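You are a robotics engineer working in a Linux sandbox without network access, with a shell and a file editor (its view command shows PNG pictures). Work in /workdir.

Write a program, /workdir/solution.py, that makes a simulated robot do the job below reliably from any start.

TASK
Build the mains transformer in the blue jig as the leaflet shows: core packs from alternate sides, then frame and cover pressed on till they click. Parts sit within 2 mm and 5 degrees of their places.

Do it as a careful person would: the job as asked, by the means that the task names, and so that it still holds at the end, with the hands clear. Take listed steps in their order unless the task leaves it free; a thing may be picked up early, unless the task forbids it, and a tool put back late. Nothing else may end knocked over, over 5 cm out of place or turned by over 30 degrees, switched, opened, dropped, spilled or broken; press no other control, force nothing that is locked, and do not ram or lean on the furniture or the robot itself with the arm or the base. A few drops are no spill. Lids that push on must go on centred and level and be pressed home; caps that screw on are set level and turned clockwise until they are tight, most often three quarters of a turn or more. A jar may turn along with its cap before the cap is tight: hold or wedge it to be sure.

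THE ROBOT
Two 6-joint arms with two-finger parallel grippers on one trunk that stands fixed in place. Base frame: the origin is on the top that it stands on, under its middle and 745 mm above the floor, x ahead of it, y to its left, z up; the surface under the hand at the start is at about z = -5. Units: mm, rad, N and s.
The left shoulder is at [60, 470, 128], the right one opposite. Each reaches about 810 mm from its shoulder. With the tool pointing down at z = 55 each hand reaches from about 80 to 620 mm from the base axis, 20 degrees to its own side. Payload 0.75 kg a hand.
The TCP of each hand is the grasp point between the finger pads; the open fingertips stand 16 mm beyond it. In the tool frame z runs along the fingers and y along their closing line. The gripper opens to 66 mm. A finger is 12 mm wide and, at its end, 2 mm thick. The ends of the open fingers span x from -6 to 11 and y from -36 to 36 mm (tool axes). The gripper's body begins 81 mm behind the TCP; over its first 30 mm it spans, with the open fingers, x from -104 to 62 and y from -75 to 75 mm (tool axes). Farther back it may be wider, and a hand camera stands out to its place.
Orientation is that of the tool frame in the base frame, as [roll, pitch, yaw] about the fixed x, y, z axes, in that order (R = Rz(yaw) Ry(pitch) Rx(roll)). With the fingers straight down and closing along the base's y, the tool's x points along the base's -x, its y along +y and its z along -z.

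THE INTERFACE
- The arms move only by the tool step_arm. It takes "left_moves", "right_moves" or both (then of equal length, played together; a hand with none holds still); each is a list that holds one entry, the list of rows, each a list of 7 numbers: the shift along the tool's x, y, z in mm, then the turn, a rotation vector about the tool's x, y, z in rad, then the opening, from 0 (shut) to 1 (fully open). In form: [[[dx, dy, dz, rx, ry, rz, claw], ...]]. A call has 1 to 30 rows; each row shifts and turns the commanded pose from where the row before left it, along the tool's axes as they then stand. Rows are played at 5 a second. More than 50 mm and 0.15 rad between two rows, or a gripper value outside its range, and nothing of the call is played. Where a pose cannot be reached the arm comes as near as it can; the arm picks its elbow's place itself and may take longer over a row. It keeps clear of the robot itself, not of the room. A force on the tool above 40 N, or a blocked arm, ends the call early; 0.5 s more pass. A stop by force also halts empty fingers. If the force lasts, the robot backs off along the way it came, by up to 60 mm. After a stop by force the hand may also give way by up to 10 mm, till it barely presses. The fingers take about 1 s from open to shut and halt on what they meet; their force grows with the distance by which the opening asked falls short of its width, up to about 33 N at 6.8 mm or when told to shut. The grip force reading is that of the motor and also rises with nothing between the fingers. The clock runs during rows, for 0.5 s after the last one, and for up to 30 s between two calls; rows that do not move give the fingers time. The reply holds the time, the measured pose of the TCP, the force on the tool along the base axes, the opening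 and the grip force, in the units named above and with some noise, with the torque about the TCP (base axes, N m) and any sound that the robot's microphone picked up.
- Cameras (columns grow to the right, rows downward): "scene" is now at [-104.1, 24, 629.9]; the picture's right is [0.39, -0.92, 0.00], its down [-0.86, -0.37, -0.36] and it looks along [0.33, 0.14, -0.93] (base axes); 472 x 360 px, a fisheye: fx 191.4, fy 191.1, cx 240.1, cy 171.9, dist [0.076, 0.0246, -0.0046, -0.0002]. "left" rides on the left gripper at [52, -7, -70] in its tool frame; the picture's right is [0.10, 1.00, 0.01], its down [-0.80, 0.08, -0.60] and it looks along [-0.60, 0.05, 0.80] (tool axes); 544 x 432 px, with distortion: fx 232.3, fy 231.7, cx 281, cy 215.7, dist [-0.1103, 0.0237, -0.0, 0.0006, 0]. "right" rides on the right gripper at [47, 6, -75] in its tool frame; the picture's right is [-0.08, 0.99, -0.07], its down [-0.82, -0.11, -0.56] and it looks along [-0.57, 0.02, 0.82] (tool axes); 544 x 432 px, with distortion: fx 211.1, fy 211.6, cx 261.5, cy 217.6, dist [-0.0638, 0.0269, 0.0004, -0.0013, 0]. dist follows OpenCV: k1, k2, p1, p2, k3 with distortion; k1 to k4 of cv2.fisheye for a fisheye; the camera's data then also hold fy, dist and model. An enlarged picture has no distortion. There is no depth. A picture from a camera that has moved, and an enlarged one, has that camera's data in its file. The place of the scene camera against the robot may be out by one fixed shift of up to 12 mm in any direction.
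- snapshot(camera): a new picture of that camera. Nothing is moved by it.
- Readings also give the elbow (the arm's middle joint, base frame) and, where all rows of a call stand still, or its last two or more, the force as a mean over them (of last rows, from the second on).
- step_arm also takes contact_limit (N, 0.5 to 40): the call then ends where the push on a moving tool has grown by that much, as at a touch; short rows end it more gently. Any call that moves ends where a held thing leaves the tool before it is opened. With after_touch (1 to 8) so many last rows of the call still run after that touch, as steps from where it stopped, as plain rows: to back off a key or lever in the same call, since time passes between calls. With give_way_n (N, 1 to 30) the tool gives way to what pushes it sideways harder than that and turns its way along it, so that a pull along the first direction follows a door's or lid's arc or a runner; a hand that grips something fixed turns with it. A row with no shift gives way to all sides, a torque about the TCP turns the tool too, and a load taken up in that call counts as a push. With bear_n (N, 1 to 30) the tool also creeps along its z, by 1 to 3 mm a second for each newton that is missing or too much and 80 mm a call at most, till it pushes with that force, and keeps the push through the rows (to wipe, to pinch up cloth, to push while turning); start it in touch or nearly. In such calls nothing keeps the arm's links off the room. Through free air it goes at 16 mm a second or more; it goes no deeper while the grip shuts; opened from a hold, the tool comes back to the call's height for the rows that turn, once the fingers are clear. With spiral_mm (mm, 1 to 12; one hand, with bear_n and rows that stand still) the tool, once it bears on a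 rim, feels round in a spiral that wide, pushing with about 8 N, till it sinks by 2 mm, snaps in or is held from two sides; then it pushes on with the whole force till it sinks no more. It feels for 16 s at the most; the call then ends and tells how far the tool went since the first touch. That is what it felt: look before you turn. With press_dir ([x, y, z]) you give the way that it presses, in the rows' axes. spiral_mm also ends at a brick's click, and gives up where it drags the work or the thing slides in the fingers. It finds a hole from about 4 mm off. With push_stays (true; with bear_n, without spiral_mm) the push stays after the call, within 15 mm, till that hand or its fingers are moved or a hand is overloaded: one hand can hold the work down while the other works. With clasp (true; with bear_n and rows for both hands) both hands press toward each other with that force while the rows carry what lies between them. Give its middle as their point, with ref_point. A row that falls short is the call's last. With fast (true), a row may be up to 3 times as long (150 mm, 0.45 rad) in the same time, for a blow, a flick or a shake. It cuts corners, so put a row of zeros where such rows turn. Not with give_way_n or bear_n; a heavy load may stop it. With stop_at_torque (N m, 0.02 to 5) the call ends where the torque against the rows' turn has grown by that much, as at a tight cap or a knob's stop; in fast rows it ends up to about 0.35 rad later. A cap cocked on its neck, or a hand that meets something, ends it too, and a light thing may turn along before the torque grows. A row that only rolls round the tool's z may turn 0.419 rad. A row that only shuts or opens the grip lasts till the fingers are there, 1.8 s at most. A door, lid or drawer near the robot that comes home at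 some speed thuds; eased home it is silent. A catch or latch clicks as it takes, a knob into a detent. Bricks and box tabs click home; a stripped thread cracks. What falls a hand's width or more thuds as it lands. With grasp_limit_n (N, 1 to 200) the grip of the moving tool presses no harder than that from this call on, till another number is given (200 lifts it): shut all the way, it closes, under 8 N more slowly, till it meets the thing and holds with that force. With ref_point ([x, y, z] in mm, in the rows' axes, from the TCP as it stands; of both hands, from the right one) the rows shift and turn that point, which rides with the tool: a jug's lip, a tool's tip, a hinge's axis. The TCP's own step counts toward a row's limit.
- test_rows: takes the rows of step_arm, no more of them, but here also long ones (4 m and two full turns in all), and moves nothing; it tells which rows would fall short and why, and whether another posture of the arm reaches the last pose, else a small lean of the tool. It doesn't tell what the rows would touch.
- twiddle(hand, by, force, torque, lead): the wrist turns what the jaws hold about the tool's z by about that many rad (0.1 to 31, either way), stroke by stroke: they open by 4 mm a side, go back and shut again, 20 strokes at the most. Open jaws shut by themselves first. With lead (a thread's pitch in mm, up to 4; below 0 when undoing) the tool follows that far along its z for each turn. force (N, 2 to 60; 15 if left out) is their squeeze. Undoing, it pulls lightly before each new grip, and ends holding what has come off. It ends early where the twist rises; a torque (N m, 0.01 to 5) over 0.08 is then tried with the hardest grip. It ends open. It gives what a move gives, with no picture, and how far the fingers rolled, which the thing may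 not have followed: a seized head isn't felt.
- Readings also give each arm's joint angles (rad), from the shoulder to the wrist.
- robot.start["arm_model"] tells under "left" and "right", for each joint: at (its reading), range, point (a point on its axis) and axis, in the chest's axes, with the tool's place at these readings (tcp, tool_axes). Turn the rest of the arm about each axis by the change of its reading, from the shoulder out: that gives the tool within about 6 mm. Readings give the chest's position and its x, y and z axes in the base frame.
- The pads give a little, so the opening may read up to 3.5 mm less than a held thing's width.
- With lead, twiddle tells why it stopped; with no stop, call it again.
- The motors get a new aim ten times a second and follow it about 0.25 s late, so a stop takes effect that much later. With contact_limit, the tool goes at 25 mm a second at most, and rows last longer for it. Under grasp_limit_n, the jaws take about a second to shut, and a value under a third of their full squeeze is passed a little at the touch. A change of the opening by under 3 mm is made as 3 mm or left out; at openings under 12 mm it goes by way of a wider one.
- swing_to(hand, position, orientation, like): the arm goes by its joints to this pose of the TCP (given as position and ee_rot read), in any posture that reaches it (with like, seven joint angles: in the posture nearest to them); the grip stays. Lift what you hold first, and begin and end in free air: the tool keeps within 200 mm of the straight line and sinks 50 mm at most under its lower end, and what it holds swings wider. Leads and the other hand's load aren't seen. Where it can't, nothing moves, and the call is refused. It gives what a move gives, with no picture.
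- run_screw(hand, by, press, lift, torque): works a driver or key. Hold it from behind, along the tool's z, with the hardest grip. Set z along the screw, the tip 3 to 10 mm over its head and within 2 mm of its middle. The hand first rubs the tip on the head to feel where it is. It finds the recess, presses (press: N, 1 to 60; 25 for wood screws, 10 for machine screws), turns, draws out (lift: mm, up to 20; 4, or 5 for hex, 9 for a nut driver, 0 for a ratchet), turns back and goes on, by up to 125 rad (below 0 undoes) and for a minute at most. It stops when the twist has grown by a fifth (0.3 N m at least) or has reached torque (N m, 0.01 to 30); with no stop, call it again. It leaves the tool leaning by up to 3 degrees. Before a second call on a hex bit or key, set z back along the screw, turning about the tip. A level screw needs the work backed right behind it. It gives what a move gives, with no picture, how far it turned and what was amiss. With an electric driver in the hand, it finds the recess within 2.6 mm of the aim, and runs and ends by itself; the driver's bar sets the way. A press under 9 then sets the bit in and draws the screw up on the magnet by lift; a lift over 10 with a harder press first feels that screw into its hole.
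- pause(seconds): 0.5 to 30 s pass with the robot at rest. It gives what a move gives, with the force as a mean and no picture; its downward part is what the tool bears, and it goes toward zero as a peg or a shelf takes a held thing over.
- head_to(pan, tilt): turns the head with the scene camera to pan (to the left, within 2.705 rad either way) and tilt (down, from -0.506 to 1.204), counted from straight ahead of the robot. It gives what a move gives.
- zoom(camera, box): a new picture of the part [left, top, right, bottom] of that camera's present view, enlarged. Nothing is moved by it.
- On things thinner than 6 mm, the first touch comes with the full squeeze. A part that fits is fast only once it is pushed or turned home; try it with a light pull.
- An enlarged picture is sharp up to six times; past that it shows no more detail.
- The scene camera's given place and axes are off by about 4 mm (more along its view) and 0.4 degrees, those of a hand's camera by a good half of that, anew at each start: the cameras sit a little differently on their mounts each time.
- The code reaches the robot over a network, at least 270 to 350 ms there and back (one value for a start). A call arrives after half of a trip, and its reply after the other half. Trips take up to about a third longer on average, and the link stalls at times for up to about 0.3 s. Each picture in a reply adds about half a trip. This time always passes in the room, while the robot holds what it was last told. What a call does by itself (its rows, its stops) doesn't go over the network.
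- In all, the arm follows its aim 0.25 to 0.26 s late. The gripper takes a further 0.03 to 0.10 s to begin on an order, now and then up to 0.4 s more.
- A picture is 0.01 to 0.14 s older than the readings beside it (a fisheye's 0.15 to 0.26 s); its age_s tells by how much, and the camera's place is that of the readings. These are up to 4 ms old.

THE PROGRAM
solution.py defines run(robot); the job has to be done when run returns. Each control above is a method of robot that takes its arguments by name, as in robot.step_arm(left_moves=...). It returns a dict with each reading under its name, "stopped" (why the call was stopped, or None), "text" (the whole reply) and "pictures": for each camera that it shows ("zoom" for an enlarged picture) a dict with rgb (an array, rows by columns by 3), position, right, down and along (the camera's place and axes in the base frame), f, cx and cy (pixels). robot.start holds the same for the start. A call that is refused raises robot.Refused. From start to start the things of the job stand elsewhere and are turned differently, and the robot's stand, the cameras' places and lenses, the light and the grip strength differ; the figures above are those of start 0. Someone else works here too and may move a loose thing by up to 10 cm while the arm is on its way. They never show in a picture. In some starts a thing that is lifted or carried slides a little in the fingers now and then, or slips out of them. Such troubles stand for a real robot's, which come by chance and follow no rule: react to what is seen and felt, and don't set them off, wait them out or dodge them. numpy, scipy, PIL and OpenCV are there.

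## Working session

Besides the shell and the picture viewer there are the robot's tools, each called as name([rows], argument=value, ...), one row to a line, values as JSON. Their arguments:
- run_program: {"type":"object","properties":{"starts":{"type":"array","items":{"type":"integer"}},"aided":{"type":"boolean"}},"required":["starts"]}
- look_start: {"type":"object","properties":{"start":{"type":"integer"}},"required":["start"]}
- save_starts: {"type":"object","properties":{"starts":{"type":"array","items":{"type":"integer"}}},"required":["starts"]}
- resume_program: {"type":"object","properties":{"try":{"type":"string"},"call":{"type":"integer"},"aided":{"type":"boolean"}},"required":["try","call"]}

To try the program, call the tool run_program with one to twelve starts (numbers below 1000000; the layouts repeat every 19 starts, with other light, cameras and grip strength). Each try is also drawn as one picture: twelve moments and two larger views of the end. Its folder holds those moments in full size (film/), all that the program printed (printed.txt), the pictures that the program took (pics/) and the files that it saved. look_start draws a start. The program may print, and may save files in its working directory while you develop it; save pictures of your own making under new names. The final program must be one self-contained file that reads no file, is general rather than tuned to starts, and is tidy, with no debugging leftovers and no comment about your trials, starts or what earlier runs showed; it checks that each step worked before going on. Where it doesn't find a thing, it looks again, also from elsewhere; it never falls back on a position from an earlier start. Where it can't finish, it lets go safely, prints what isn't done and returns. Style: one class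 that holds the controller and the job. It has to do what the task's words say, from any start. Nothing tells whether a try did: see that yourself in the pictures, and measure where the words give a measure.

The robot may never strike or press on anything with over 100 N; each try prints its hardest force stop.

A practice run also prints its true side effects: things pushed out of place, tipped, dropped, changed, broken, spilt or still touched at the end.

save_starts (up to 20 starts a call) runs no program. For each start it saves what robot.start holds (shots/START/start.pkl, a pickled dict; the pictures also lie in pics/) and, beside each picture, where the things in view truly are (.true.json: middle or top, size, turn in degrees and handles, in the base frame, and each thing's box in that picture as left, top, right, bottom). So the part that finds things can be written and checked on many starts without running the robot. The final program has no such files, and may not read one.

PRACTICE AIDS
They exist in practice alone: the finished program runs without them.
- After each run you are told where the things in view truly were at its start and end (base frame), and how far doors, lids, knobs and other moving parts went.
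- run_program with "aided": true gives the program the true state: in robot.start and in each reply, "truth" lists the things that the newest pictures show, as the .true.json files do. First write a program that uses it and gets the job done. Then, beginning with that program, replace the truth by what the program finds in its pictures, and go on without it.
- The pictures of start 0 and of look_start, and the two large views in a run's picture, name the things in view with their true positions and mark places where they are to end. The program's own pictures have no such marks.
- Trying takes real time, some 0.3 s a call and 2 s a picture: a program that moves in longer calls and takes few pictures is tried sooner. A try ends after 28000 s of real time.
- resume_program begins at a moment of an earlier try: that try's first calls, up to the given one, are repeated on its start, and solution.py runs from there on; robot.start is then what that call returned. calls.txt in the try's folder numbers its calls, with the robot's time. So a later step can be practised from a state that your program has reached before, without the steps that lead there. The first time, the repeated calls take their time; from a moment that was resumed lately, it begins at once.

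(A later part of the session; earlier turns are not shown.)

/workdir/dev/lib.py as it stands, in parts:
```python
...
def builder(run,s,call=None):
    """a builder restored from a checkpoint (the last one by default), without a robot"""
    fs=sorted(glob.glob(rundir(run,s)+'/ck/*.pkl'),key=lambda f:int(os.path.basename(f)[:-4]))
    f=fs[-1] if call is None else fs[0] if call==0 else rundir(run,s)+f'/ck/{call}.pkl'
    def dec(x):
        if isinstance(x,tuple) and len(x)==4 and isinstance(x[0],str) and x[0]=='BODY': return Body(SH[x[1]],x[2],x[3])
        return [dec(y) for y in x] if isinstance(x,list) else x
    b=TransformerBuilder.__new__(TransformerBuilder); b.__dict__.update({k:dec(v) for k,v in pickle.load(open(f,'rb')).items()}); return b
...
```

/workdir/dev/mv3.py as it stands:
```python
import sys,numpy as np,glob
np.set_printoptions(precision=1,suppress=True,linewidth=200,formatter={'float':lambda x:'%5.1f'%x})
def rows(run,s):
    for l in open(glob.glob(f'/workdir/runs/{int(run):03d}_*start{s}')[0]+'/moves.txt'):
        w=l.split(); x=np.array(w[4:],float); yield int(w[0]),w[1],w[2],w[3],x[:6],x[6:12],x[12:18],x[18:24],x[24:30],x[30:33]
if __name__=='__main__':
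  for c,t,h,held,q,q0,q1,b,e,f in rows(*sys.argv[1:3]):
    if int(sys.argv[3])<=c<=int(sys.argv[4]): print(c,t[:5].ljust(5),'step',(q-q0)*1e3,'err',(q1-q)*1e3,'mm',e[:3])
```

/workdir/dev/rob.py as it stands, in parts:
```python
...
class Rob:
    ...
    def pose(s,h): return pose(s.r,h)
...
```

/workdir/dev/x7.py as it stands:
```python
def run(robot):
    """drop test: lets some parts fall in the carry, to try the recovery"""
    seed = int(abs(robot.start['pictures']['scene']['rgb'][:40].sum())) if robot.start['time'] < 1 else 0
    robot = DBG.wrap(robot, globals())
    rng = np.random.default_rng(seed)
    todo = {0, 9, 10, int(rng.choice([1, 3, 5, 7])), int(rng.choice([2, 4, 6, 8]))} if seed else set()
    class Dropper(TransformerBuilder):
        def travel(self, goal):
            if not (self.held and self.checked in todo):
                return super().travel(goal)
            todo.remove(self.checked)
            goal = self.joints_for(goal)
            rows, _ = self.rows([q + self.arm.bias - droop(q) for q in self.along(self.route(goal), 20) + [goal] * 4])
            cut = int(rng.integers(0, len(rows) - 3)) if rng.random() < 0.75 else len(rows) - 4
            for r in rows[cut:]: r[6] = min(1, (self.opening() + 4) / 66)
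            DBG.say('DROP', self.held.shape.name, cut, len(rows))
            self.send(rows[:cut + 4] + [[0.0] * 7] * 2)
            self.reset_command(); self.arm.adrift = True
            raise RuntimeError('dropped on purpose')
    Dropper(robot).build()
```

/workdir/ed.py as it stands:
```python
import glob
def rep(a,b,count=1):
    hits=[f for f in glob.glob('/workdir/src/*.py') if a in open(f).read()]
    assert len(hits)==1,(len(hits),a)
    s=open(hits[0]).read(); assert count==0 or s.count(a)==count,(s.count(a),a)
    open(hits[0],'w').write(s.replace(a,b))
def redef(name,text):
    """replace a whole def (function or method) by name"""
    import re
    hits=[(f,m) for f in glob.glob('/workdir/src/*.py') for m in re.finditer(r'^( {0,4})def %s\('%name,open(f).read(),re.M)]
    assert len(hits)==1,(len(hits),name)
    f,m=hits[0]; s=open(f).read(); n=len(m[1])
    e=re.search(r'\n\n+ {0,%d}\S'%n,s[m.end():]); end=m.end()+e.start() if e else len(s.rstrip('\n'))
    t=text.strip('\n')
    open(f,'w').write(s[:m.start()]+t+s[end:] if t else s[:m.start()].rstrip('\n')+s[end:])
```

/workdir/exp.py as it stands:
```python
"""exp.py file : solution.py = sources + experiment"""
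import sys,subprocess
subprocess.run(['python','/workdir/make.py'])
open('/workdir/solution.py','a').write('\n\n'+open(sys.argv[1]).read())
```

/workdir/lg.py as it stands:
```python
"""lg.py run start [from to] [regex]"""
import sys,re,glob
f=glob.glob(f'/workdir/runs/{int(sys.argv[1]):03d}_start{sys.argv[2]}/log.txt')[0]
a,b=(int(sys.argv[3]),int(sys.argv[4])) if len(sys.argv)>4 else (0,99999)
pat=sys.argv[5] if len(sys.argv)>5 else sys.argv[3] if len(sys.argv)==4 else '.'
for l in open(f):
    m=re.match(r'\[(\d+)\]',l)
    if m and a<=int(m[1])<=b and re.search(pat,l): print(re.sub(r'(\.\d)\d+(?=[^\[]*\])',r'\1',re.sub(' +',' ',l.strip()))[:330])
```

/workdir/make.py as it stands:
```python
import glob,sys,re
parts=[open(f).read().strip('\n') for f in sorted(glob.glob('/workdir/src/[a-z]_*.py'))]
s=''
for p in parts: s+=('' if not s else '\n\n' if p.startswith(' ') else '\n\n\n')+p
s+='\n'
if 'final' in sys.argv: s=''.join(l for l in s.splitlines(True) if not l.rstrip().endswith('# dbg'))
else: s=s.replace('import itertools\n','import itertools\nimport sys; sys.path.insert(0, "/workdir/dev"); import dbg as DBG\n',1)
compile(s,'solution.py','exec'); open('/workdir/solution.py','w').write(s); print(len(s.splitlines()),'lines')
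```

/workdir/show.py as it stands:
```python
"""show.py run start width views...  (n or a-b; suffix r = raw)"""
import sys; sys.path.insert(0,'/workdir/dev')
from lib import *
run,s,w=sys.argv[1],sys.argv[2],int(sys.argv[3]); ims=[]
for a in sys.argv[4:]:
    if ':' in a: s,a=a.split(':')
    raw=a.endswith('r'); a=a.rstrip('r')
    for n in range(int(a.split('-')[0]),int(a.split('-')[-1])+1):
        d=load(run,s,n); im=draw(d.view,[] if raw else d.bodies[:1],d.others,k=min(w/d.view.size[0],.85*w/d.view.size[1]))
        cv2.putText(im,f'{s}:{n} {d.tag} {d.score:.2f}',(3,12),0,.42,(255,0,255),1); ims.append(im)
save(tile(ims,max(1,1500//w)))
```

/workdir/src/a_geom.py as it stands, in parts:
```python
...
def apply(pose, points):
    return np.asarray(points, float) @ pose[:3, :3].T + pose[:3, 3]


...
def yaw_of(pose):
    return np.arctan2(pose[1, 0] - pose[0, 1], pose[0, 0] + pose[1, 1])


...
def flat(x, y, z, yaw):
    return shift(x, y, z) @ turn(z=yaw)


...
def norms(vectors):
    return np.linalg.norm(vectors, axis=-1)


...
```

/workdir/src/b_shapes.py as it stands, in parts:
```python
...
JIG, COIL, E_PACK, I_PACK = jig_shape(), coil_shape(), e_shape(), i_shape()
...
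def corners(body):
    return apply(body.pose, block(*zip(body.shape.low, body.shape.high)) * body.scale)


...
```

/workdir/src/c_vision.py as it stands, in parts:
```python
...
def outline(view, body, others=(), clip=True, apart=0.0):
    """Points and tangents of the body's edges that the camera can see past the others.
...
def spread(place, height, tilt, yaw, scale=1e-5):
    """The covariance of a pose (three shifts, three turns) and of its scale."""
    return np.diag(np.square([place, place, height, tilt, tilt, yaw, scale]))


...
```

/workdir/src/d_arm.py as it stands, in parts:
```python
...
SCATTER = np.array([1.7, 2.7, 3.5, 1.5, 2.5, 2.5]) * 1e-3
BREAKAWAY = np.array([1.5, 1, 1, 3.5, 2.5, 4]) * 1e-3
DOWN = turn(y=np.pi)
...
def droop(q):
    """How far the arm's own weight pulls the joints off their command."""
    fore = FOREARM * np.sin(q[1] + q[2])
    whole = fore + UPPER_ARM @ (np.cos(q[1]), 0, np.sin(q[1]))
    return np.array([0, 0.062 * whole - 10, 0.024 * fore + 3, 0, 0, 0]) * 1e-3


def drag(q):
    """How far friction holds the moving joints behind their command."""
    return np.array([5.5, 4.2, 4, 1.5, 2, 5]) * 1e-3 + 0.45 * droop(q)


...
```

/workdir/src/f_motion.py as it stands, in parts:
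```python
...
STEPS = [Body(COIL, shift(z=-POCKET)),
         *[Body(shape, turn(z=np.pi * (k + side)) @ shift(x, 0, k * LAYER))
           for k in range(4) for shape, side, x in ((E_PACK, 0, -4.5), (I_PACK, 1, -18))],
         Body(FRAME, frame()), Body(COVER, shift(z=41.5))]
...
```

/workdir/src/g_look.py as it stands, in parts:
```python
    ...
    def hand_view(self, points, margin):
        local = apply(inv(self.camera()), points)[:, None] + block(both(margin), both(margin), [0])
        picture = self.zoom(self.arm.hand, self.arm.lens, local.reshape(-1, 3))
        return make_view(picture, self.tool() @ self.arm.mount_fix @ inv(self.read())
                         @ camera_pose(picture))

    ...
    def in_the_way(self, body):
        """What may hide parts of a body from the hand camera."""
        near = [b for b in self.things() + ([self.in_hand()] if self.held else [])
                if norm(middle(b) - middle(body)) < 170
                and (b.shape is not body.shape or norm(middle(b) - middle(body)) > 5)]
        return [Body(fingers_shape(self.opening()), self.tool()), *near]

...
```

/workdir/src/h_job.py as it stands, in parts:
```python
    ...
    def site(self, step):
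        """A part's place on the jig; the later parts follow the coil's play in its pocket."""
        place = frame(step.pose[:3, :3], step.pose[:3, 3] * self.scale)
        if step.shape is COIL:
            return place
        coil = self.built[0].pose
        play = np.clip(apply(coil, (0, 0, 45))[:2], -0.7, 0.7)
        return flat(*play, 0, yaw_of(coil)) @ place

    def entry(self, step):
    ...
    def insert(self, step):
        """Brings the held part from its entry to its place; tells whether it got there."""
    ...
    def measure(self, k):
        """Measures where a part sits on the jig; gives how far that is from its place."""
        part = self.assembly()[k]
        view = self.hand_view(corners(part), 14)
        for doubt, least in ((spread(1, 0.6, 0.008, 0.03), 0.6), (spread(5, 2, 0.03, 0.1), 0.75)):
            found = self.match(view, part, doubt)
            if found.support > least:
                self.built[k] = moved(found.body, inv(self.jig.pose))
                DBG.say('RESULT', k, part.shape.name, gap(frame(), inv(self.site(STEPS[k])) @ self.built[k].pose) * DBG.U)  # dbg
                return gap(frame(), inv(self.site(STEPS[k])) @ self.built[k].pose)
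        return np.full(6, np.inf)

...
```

```bash
cd /workdir && python lg.py 41 58 'RESULT|pinched|TRUE' | cut -c1-260 | grep -v 'RESULT 0'; python lg.py 41 58 'RESULT 0' | cut -d'[' -f3 | cut -c1-10 | tr '\n' '|'; python lg.py 41 62 605 626; python dev/mv3.py 41 62 605 650
```

```text
[124] TRUE ma 100,45,52 y92 t0
[186] RESULT 1 E pack [ 0.2 0.3 0.3 -0.7 -0.0 0.2]
[186] TRUE ma 100,45,52 y91 t0 | e- 100,41,36 y91 t0
[236] RESULT 1 E pack [-0.4 0.2 0.3 -0.4 0.1 0.7]
[237] RESULT 2 I pack [-0.2 0.1 0.3 -0.0 -0.1 0.1]
[237] TRUE ma 100,45,52 y91 t0 | e- 100,40,36 y92 t0 | st 100,65,36 y-89 t0
[294] RESULT 3 E pack [-0.6 0.1 -0.1 0.2 0.4 0.2]
[294] TRUE ma 101,45,52 y91 t0 | e- 101,40,36 y91 t0 | st 100,65,36 y-89 t0 | e- 101,51,44 y-89 t0
[337] RESULT 3 E pack [-1.0 0.0 -0.0 0.3 0.4 0.0]
[338] RESULT 4 I pack [-0.5 -0.8 -0.0 0.1 -0.1 0.1]
[345] pinched 44.247 [ 0.4 -0. -0.3]
[352] RESULT 3 E pack [-0.0 0.1 -0.6 0.6 0.5 0.0]
[353] RESULT 4 I pack [-0.0 -0.3 0.4 0.1 -0.0 -0.2]
[353] TRUE ma 101,45,52 y91 t0 | st 102,26,44 y91 t0 | e- 101,40,36 y91 t0 | st 100,65,36 y-89 t0 | e- 101,50,44 y-89 t0
[409] RESULT 5 E pack [-0.4 -0.3 0.2 -0.1 -0.2 -0.0]
[409] TRUE ma 101,45,52 y91 t0 | e- 101,40,53 y91 t0 | st 102,26,44 y91 t0 | e- 101,40,36 y91 t0 | st 100,65,36 y-89 t0 | e- 101,50,44 y-89 t0
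[451] RESULT 5 E pack [-0.3 -0.2 -0.1 -0.1 -0.6 0.1]
[452] RESULT 6 I pack [ 0.2 0.6 0.2 0.2 -0.1 0.1]
[452] TRUE ma 101,45,52 y92 t0 | st 101,64,53 y-88 t0 | e- 101,40,53 y92 t0 | st 102,26,44 y91 t0 | e- 101,40,36 y91 t0 | st 100,65,36 y-89 t0 | e- 101,50,44 y-89 t0
[510] RESULT 7 E pack [ 0.3 -0.4 0.2 0.3 -0.1 -0.0]
[510] TRUE ma 101,45,52 y91 t0 | e- 100,49,61 y-89 t0 | st 101,64,53 y-88 t0 | e- 101,40,53 y92 t0 | st 102,26,44 y91 t0 | e- 101,40,36 y91 t0 | st 100,65,36 y-89 t0 | e- 101,50,44 y-89 t0
[553] RESULT 7 E pack [-0.3 -0.4 0.1 0.4 0.0 -0.3]
[554] RESULT 8 I pack [ 0.2 -0.6 -0.1 -0.0 0.2 -0.1 ]
[554] TRUE ma 101,45,52 y91 t0 | e- 100,50,61 y-89 t0 | st 101,64,53 y-89 t0 | e- 101,40,53 y92 t0 | st 102,26,44 y91 t0 | e- 101,40,36 y91 t0 | st 100,65,36 y-89 t0 | e- 101,50,44 y-89 t0 | st 102,26,61 y-89 t0
[625] RESULT 9 frame [ 0.5 -0.2 -1.4 0.3 -0.6 0.1]
[625] TRUE ma 101,45,52 y92 t0 | e- 100,50,61 y-88 t0 | st 101,64,53 y-88 t0 | e- 101,41,53 y92 t0 | st 102,26,44 y92 t0 | e- 101,40,36 y91 t0 | st 100,64,36 y-89 t0 | e- 101,50,44 y-88 t0 | st 102,26,61 y-88 t0 | cl 101,45,50 y91 t0
[664] RESULT 10 cover [ 0.3 0.2 0.0 0.1 -0.1 -0.0]
[664] TRUE ma 100,46,52 y92 t0 | e- 100,50,61 y-88 t0 | st 101,65,53 y-88 t0 | e- 101,41,53 y92 t0 | st 102,26,44 y92 t0 | e- 101,41,36 y91 t0 | st 100,65,36 y-88 t0 | e- 100,50,44 y-88 t0 | st 102,27,61 y-88 t0 | cl 100,46,50 y91 t0 | te 100,46,84 y-89 t0
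-0.3 -0.1 |-0.2 -0.4 |-0.5 -0.3 |-0.4 -0.0 |-0.5 -0.0 |-0.4 0.0 0|-0.9 -0.1 |-0.7 -0.5 |-0.3 -0.4 |-0.4 -0.6 | 0.0 -0.5 |-0.0 -0.1 |-0.3 -0.5 |-1.2 -0.1 |-0.7 -0.4 |-0.7 -0.4 |-0.5 -0.4 |-1.2 -0.2 |-0.4 -0.1 |[606] settle 2 [ 1.2 -1.4 -0.8 0.0 -0.0 0.0] None
[608] V176 match I pack 0.923 [-0.0 -0.0 -0.1 0.1 -0.1 -0.1]
[610] V177 match jig 0.941 [ 0.0 0.1 -0.0 0.0 0.1 0.0]
[618] settle 7 [-0.1 -0.6 1.1 0.4 0.4 -0.0] None
[618] slide 0.000 [-3.9 0.2 1.3 -0.6 0.1 0.0] [1.0, -3.5, -1.3]
[619] slide 0.200 [-0.0 3.0 0.0 0.0 -0.2 -0.0] [1.6, -10.8, -1.0]
[625] settle 5 [ 1.9 -2.0 0.2 0.0 0.0 0.0] (0, 0, -0.3)
605 trim  step [  5.2   9.7 -11.5  -2.8   9.2   0.0] err [ -0.7  -6.8  11.2  -3.5  -2.1  -0.5] mm [ -1.3   2.2   0.1]
606 trim  step [  0.0   5.8  -9.4   4.4   0.0   0.0] err [ -0.9  -6.1   7.5  -2.0  -1.2   0.2] mm [ -1.1   1.4   0.8]
611 trim  step [  0.0   1.4   0.0   2.9 -12.7  -3.1] err [ -0.4  -1.9   0.5   2.2  -5.7  -3.7] mm [  0.3  -1.1   0.8]
612 trim  step [  0.0   1.6   0.0  -0.8   5.1   2.4] err [  0.1  -1.1   4.4  -1.1   1.3  -1.6] mm [ -0.4   1.4  -0.7]
613 trim  step [  0.0  -1.3   0.0   0.6  -6.4   2.1] err [  0.0   0.9   0.6   0.9   4.9   0.4] mm [ -0.0   1.2  -0.7]
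614 trim  step [  0.0  -1.3   0.0  -0.9  -5.7   0.0] err [ -0.1   0.0   2.7   1.8  -2.0  -0.3] mm [  0.3   0.4  -0.8]
615 trim  step [  0.0  -1.5   0.0  -1.6  -1.2   0.0] err [ -0.2   1.8  -1.2   1.0  -1.5  -2.0] mm [  0.1  -0.5  -0.5]
616 trim  step [  0.0   0.0   0.0   0.0   2.5   1.1] err [  0.8  -0.1   0.5   0.7  -2.2  -0.5] mm [  0.6  -0.2  -0.1]
617 trim  step [  0.0  -1.3   0.0  -3.0   2.0   2.0] err [  0.1   1.0   2.7  -4.4  -4.7  -0.4] mm [ -0.8  -0.2  -1.3]
618 trim  step [  0.0  -2.6   0.0   4.3   1.4   0.0] err [ -0.2   1.3   1.5   1.6   0.1  -1.2] mm [  0.1   0.5  -1.1]
619 glide step [  8.7  -1.3   5.2  -6.9   5.4  12.1] err [ -5.7  -3.3   7.2   2.6   0.3  -5.5] mm [ -2.5   1.6  -0.4]
620 trimF step [  4.5   0.2   0.0   0.0  -9.1   3.7] err [ -2.3  -2.3   3.7  -0.7   4.2   2.7] mm [ -1.5   1.6   0.1]
621 trimF step [  2.6   0.2   0.0   0.0  -8.6  -2.2] err [ -3.0  -0.5  -0.3   0.9  -0.1   2.6] mm [ -1.3  -0.3   0.3]
622 trimF step [  2.7   0.7   0.0   0.0   0.0  -3.4] err [ -2.2  -2.2   1.9   1.5   3.9   0.4] mm [ -1.0   1.1   0.5]
623 trimF step [  3.4   1.1   0.0  -4.5  -5.7   1.9] err [ -3.8  -1.3  -1.0   0.9   0.3  -3.0] mm [ -1.6  -0.6   0.9]
624 trimF step [  3.5   2.0   0.0   0.0   0.0   2.2] err [ -3.6  -2.9   3.0   0.0  -2.0  -2.2] mm [ -1.7   0.0   0.6]
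625 trimF step [  3.6   0.9   0.0   0.0   0.0   2.2] err [ -3.5  -0.7   2.0   0.5   7.0  -2.4] mm [ -1.9   1.7  -0.2]
630 trimF step [  8.2   0.1   0.0 -12.1 -10.6  11.7] err [ -5.8  -1.2   1.1   1.7  -2.0   0.4] mm [ -2.5  -0.5   0.3]
631 trimF step [  5.1   0.6   0.0   0.0   0.0  -1.9] err [ -3.7  -1.0   0.6   1.5   4.1   1.8] mm [ -1.7   0.7   0.3]
632 trimF step [  4.5   0.6   0.0  -3.5  -4.3   0.0] err [ -4.1  -0.1  -1.0   1.3  -0.2  -1.8] mm [ -1.7  -0.6   0.3]
633 trimF step [  3.6   0.7   0.0   0.0   1.4   0.0] err [ -3.0  -1.8   2.5   0.7  -2.0   2.4] mm [ -1.4   0.0   0.1]
634 trimF step [  2.7   0.2   0.0   0.0   0.0  -2.4] err [ -3.4  -1.0   2.0   0.7   6.6   1.5] mm [ -1.8   1.6  -0.1]
635 trimF step [  3.1   0.0   0.0   0.0  -9.9  -1.8] err [ -3.1   0.7  -1.0  -2.2   2.3   1.6] mm [ -1.9  -0.1  -0.1]
640 glide step [  0.2  12.4 -23.2   7.8  25.3  -8.5] err [ -0.4  -6.1   6.2  -2.4  -4.1   1.9] mm [ -0.8   0.5   1.2]
641 trimF step [  0.0   3.5   0.0   3.4  -3.7  -2.6] err [  0.3  -2.8   7.5   0.2  -3.7   2.0] mm [ -0.0   1.3  -0.7]
642 trimF step [  0.0  -1.4   0.0  -1.0  -5.1  -1.4] err [ -0.7  -0.2   2.3   0.2   3.6   1.0] mm [ -0.5   1.3  -0.6]
643 trimF step [  0.0   7.5 -15.0   1.6  11.5  -2.6] err [ -3.4  -7.3   7.3   0.7  -1.9   0.1] mm [ -1.7   1.1   1.5]
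644 trimF step [  3.1   3.1   0.0   0.0  -6.9   0.0] err [ -2.6  -3.8   1.6   0.1  -1.0   0.6] mm [ -1.2  -0.2   1.4]
645 trimF step [  3.5   2.7   0.0  -2.3   0.0   0.0] err [ -3.6  -1.2  -1.5   2.3   2.8  -0.1] mm [ -1.3  -0.2   1.0]
646 trimF step [  3.5   2.2   0.0  -2.1  -1.8   0.0] err [ -3.5  -2.5   4.1  -0.3   2.9  -1.2] mm [ -2.0   1.3   0.1]
```

```bash
cd /workdir && python show.py 41 66 450 138 139 144 145
```

```text
(no output)
```

View /workdir/pics/m.png

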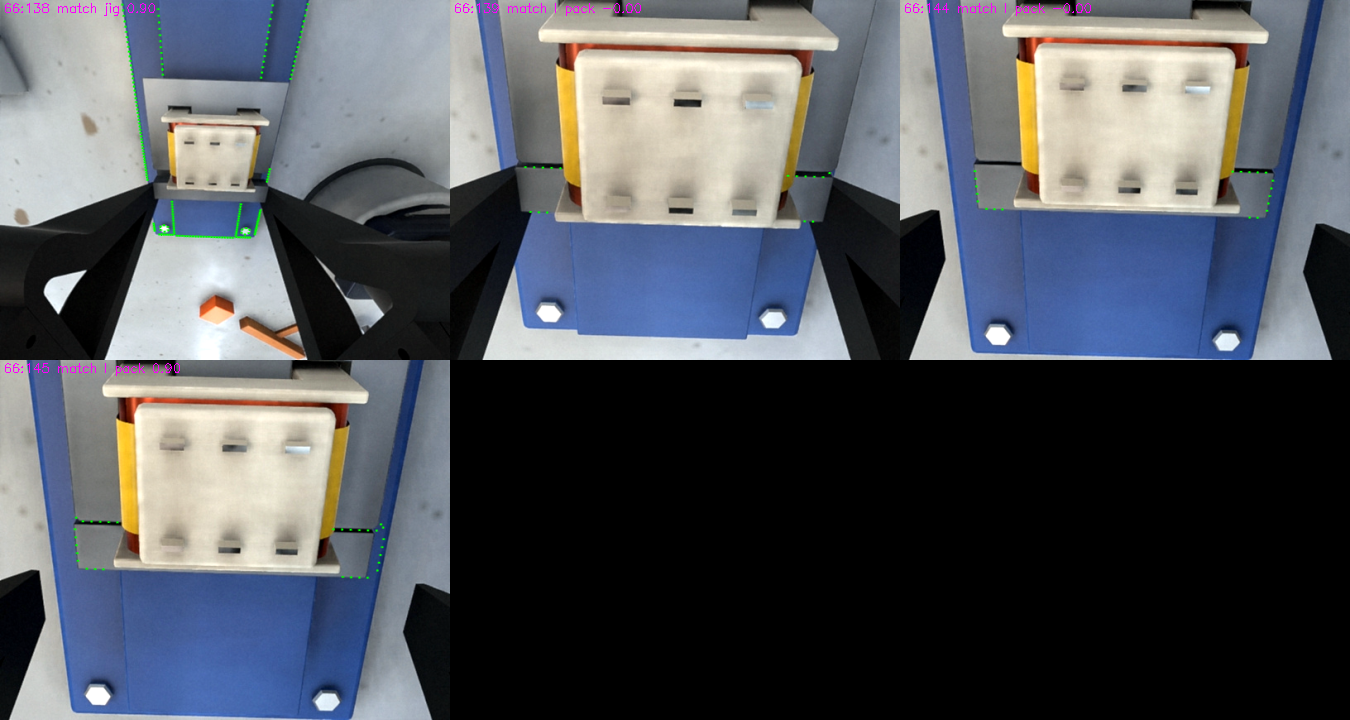

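```bash
cd /workdir && cat > dev/fin2.py <<'EOF'
"""fin2.py runs : measured final offsets against the jig's nominal places"""
import sys; sys.path.insert(0,'/workdir/dev')
from lib import *
A=[]
for run in sys.argv[1:]:
  for d in sorted(glob.glob(f'/workdir/runs/{int(run):03d}_start*')):
    s=d.split('start')[1]; b=builder(run,s)
    if len(b.built)<11: continue
    o=np.array([p.pose[:3,3]-st.pose[:3,3]*b.scale for p,st in zip(b.built,STEPS)]); A.append(o)
    print(s,'%.3f'%b.scale,' | '.join('%.1f,%.1f'%tuple(x[:2]) for x in o),' max %.1f'%norms(o[:,:2]).max())
A=np.array(A); print(A.mean(0).T); print(A.std(0).T)
EOF
python dev/fin2.py 41 37
```

```text
52 1.024 0.5,-0.7 | 0.2,-1.0 | 0.8,-0.2 | 1.0,-0.9 | 0.3,-0.5 | 1.1,-0.7 | 1.3,-0.1 | -0.4,-0.6 | -0.4,-0.7 | 0.1,-0.3 | 0.2,0.1  max 1.3
53 1.013 0.6,-0.5 | 0.9,-1.0 | 1.1,-0.6 | 0.1,-0.6 | -0.1,-0.6 | -0.0,-0.6 | 0.7,-0.4 | 0.1,-0.7 | -0.0,-0.2 | 0.3,-0.4 | 0.5,-0.1  max 1.3
54 0.932 -0.2,-0.6 | -0.6,-0.2 | -0.5,-0.6 | -0.8,-1.0 | -1.1,-1.2 | 0.4,-0.7 | 0.4,0.1 | 0.8,0.3 | 0.7,0.8 | -0.1,-0.1 | -0.2,-0.1  max 1.6
55 1.038 -0.7,0.1 | 0.2,-0.7 | 0.2,-0.6 | -0.9,-0.7 | -1.0,-0.4 | -0.7,-0.5 | 0.0,-0.9 | -0.9,0.2 | -1.0,-0.3 | -0.4,-0.3 | -0.6,0.1  max 1.1
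56 0.964 0.5,0.1 | 0.1,0.0 | 0.1,0.7 | -0.1,-0.2 | -0.2,0.1 | -0.1,0.6 | -0.1,0.8 | 0.4,0.3 | 0.0,-0.0 | 0.5,0.6 | 0.7,0.8  max 1.1
58 1.058 -0.5,-0.2 | -0.5,0.3 | 0.2,-0.2 | -0.4,-0.5 | -0.5,-0.7 | -1.1,-0.0 | -0.9,-0.4 | -0.4,0.5 | -0.4,-0.6 | 0.3,-0.2 | 0.1,0.3  max 1.1
60 1.041 0.4,0.6 | 0.6,-0.1 | 0.8,0.7 | 0.9,-0.1 | 0.9,-0.2 | 0.2,-0.9 | 0.1,-0.7 | -0.1,0.8 | -0.0,0.9 | 0.3,0.8 | 0.4,0.4  max 1.1
62 0.997 -0.1,-0.1 | -0.6,0.1 | -0.5,-0.2 | 0.5,-0.3 | 0.3,-1.1 | -0.4,-0.7 | -0.2,0.5 | 1.1,0.9 | 0.6,0.9 | -0.0,0.0 | -0.1,0.4  max 1.4
63 1.075 -0.5,-0.7 | -0.3,-0.7 | -0.2,-0.7 | -1.4,-1.7 | -1.4,-0.3 | -1.1,-1.0 | -0.1,-1.3 | -1.1,-0.1 | -1.4,-0.3 | -0.8,-0.1 | -0.5,0.2  max 2.2
64 0.940 0.0,0.4 | 0.6,-0.5 | 0.6,-0.0 | 0.7,-0.4 | 0.3,0.1 | -0.1,-1.0 | 0.6,0.2 | -0.1,-0.2 | -0.0,-1.2 | 0.2,0.3 | 0.4,0.5  max 1.2
65 0.959 0.3,-0.1 | 0.1,-0.4 | 0.6,-0.6 | 0.7,-0.0 | 0.7,-0.4 | 0.4,-0.3 | 0.6,0.2 | 0.5,0.2 | 0.4,0.5 | -0.5,0.0 | -0.5,-0.3  max 0.9
66 1.073 -0.6,0.8 | -0.7,0.2 | -0.8,0.7 | -0.9,0.7 | -1.2,0.9 | -0.3,0.6 | -0.2,1.1 | -0.6,0.5 | -0.9,0.7 | -0.7,0.6 | -0.6,0.6  max 1.5
43 0.996 0.0,-0.6 | -1.0,-0.5 | -0.0,0.6 | 0.2,-0.1 | -0.8,-0.5 | -0.4,-0.6 | 0.6,-0.5 | 0.0,-0.2 | -0.3,-0.5 | -0.5,-0.3 | -0.7,-0.1  max 1.1
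46 0.960 0.2,0.1 | -0.3,-0.8 | 0.6,-0.7 | 0.4,-0.8 | -0.2,-0.5 | 0.4,-1.3 | 0.6,-0.9 | 0.2,-0.6 | -0.4,-0.7 | -0.2,0.1 | 0.3,0.3  max 1.4
49 0.949 -0.4,-0.6 | -0.4,-0.9 | 0.4,-0.6 | -0.6,-0.5 | -0.7,-0.5 | -0.9,-1.2 | -0.7,0.1 | -0.4,0.3 | -0.6,-0.6 | -0.3,-0.1 | -0.7,0.3  max 1.5
[[-0.04 -0.11  0.24 -0.04 -0.31 -0.16  0.19 -0.05 -0.25 -0.12 -0.08]
 [-0.13 -0.4  -0.15 -0.46 -0.38 -0.54 -0.15  0.12 -0.09  0.05  0.22]
 [ 0.38  0.01  0.14 -0.12 -0.01 -0.    0.14  0.06 -0.06 -0.82  0.2 ]]
[[0.43 0.53 0.54 0.72 0.69 0.61 0.57 0.58 0.56 0.39 0.47]
 [0.46 0.43 0.54 0.53 0.5  0.56 0.64 0.48 0.65 0.37 0.3 ]
 [0.29 0.48 0.31 0.47 0.24 0.36 0.26 0.24 0.18 0.31 0.2 ]]
```

```bash
cd /workdir && cat > /tmp/b.py <<'EOF'
import sys; sys.path.insert(0,'/workdir/dev')
from lib import *
X=[]
for f in sorted(glob.glob('/workdir/runs/%s_start*/moves.txt'%sys.argv[1])):
    R=[l.split() for l in open(f)]
    X.append(np.array([[float(x) for x in r[4:]] for r in R if r[1]=='glide']))
A=np.concatenate(X); q=A[:,:6]; st=(A[:,:6]-A[:,6:12])*1e3; err=(A[:,12:18]-A[:,:6]-A[:,18:24])*1e3
fore=300*np.sin(q[:,1]+q[:,2]); whole=fore+59.55*np.cos(q[:,1])+300*np.sin(q[:,1])
for j in range(6):
    out=[]
    for a in (150,250,350,450,550):
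        w=(whole>a)&(whole<=a+100); p,m=err[w&(st[:,j]>4),j],err[w&(st[:,j]<-4),j]
        if min(len(p),len(m))>5: out.append('%d: off %.1f over %.1f sd %.1f (%d)'%(a+50,(np.median(p)+np.median(m))/2,(np.median(p)-np.median(m))/2,(p.std()+m.std())/2,len(p)+len(m)))
    print(j,*out,sep=' | ')
EOF
python /tmp/b.py 041
```

```text
0 | 200: off 0.2 over -0.1 sd 4.0 (36) | 300: off 0.1 over 0.0 sd 2.5 (107) | 400: off -0.2 over -0.1 sd 2.1 (198) | 500: off -0.9 over -0.6 sd 2.0 (92)
1 | 200: off 4.4 over -0.7 sd 2.9 (103) | 300: off 2.7 over -0.8 sd 2.3 (285) | 400: off 1.3 over -0.4 sd 2.2 (421) | 500: off -0.1 over -0.4 sd 2.8 (341) | 600: off -0.1 over 0.2 sd 3.8 (34)
2 | 200: off -0.7 over 0.5 sd 2.3 (101) | 300: off -0.8 over 0.5 sd 2.9 (283) | 400: off -0.3 over -0.0 sd 3.2 (426) | 500: off -0.2 over 0.9 sd 5.1 (370) | 600: off -0.1 over 4.9 sd 7.4 (36)
3 | 200: off 0.5 over -0.9 sd 7.0 (34) | 300: off 0.4 over -1.6 sd 7.0 (65) | 400: off 0.8 over -1.5 sd 3.5 (108) | 500: off 0.4 over -1.6 sd 3.0 (75)
4 | 200: off 0.4 over 0.0 sd 3.7 (102) | 300: off 0.2 over 0.1 sd 2.9 (275) | 400: off 0.1 over 0.6 sd 3.4 (413) | 500: off 0.4 over 0.6 sd 4.1 (369) | 600: off 2.3 over 0.9 sd 5.9 (32)
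5 | 200: off 0.6 over -0.3 sd 7.6 (60) | 300: off 0.3 over -0.5 sd 5.8 (150) | 400: off -0.4 over 0.4 sd 4.0 (244) | 500: off -0.3 over 0.4 sd 4.3 (142) | 600: off -0.3 over -1.2 sd 2.7 (17)
```

```bash
cd /workdir && cat > /tmp/e7.py <<'EOF'
import sys; sys.path.insert(0,'/workdir')
from ed import *
rep("0.062 * whole - 10,","0.048 * whole - 3,")
rep("np.array([5.5, 4.2, 4, 1.5, 2, 5])","np.array([5.5, 3.9, 3.5, 2.7, 2, 5])")
rep("np.array([1.5, 1, 1, 3.5, 2.5, 4])","np.array([1.5, 1, 1, 2.3, 2.5, 4])")
rep('''        view = self.hand_view(corners(part), 14)
        for doubt, least in ((spread(1, 0.6, 0.008, 0.03), 0.6), (spread(5, 2, 0.03, 0.1), 0.75)):
''','''        view = self.hand_view(corners(part), 14)
        tries = [(spread(1, 0.6, 0.008, 0.03), 0.6)]
        if len(outline(view, part, self.in_the_way(part))[0]) > 50:
            tries.append((spread(5, 2, 0.03, 0.1), 0.75))
        for doubt, least in tries:
''')
rep('''        """A part's place on the jig; the later parts follow the coil's play in its pocket."""
''','''        """A part's place on the jig; the later parts follow the coil's play in its pocket.

        An I pack, which is free to the sides, goes halfway between the coil and the jig there.
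        """
''')
rep('''        play = np.clip(apply(coil, (0, 0, 45))[:2], -0.7, 0.7)
        return flat(*play, 0, yaw_of(coil)) @ place
''','''        x, y = np.clip(apply(coil, (0, 0, 45))[:2], -0.7, 0.7)
        return flat(x, y / 2 if step.shape is I_PACK else y, 0, yaw_of(coil)) @ place
''')
EOF
python /tmp/e7.py; sed -i 's/self.along(self.route(goal), 20)/self.along(self.route(goal) or [self.joints()] * 2, 20)/' dev/x7.py; python exp.py dev/x7.py
```

```text
2257 lines
```

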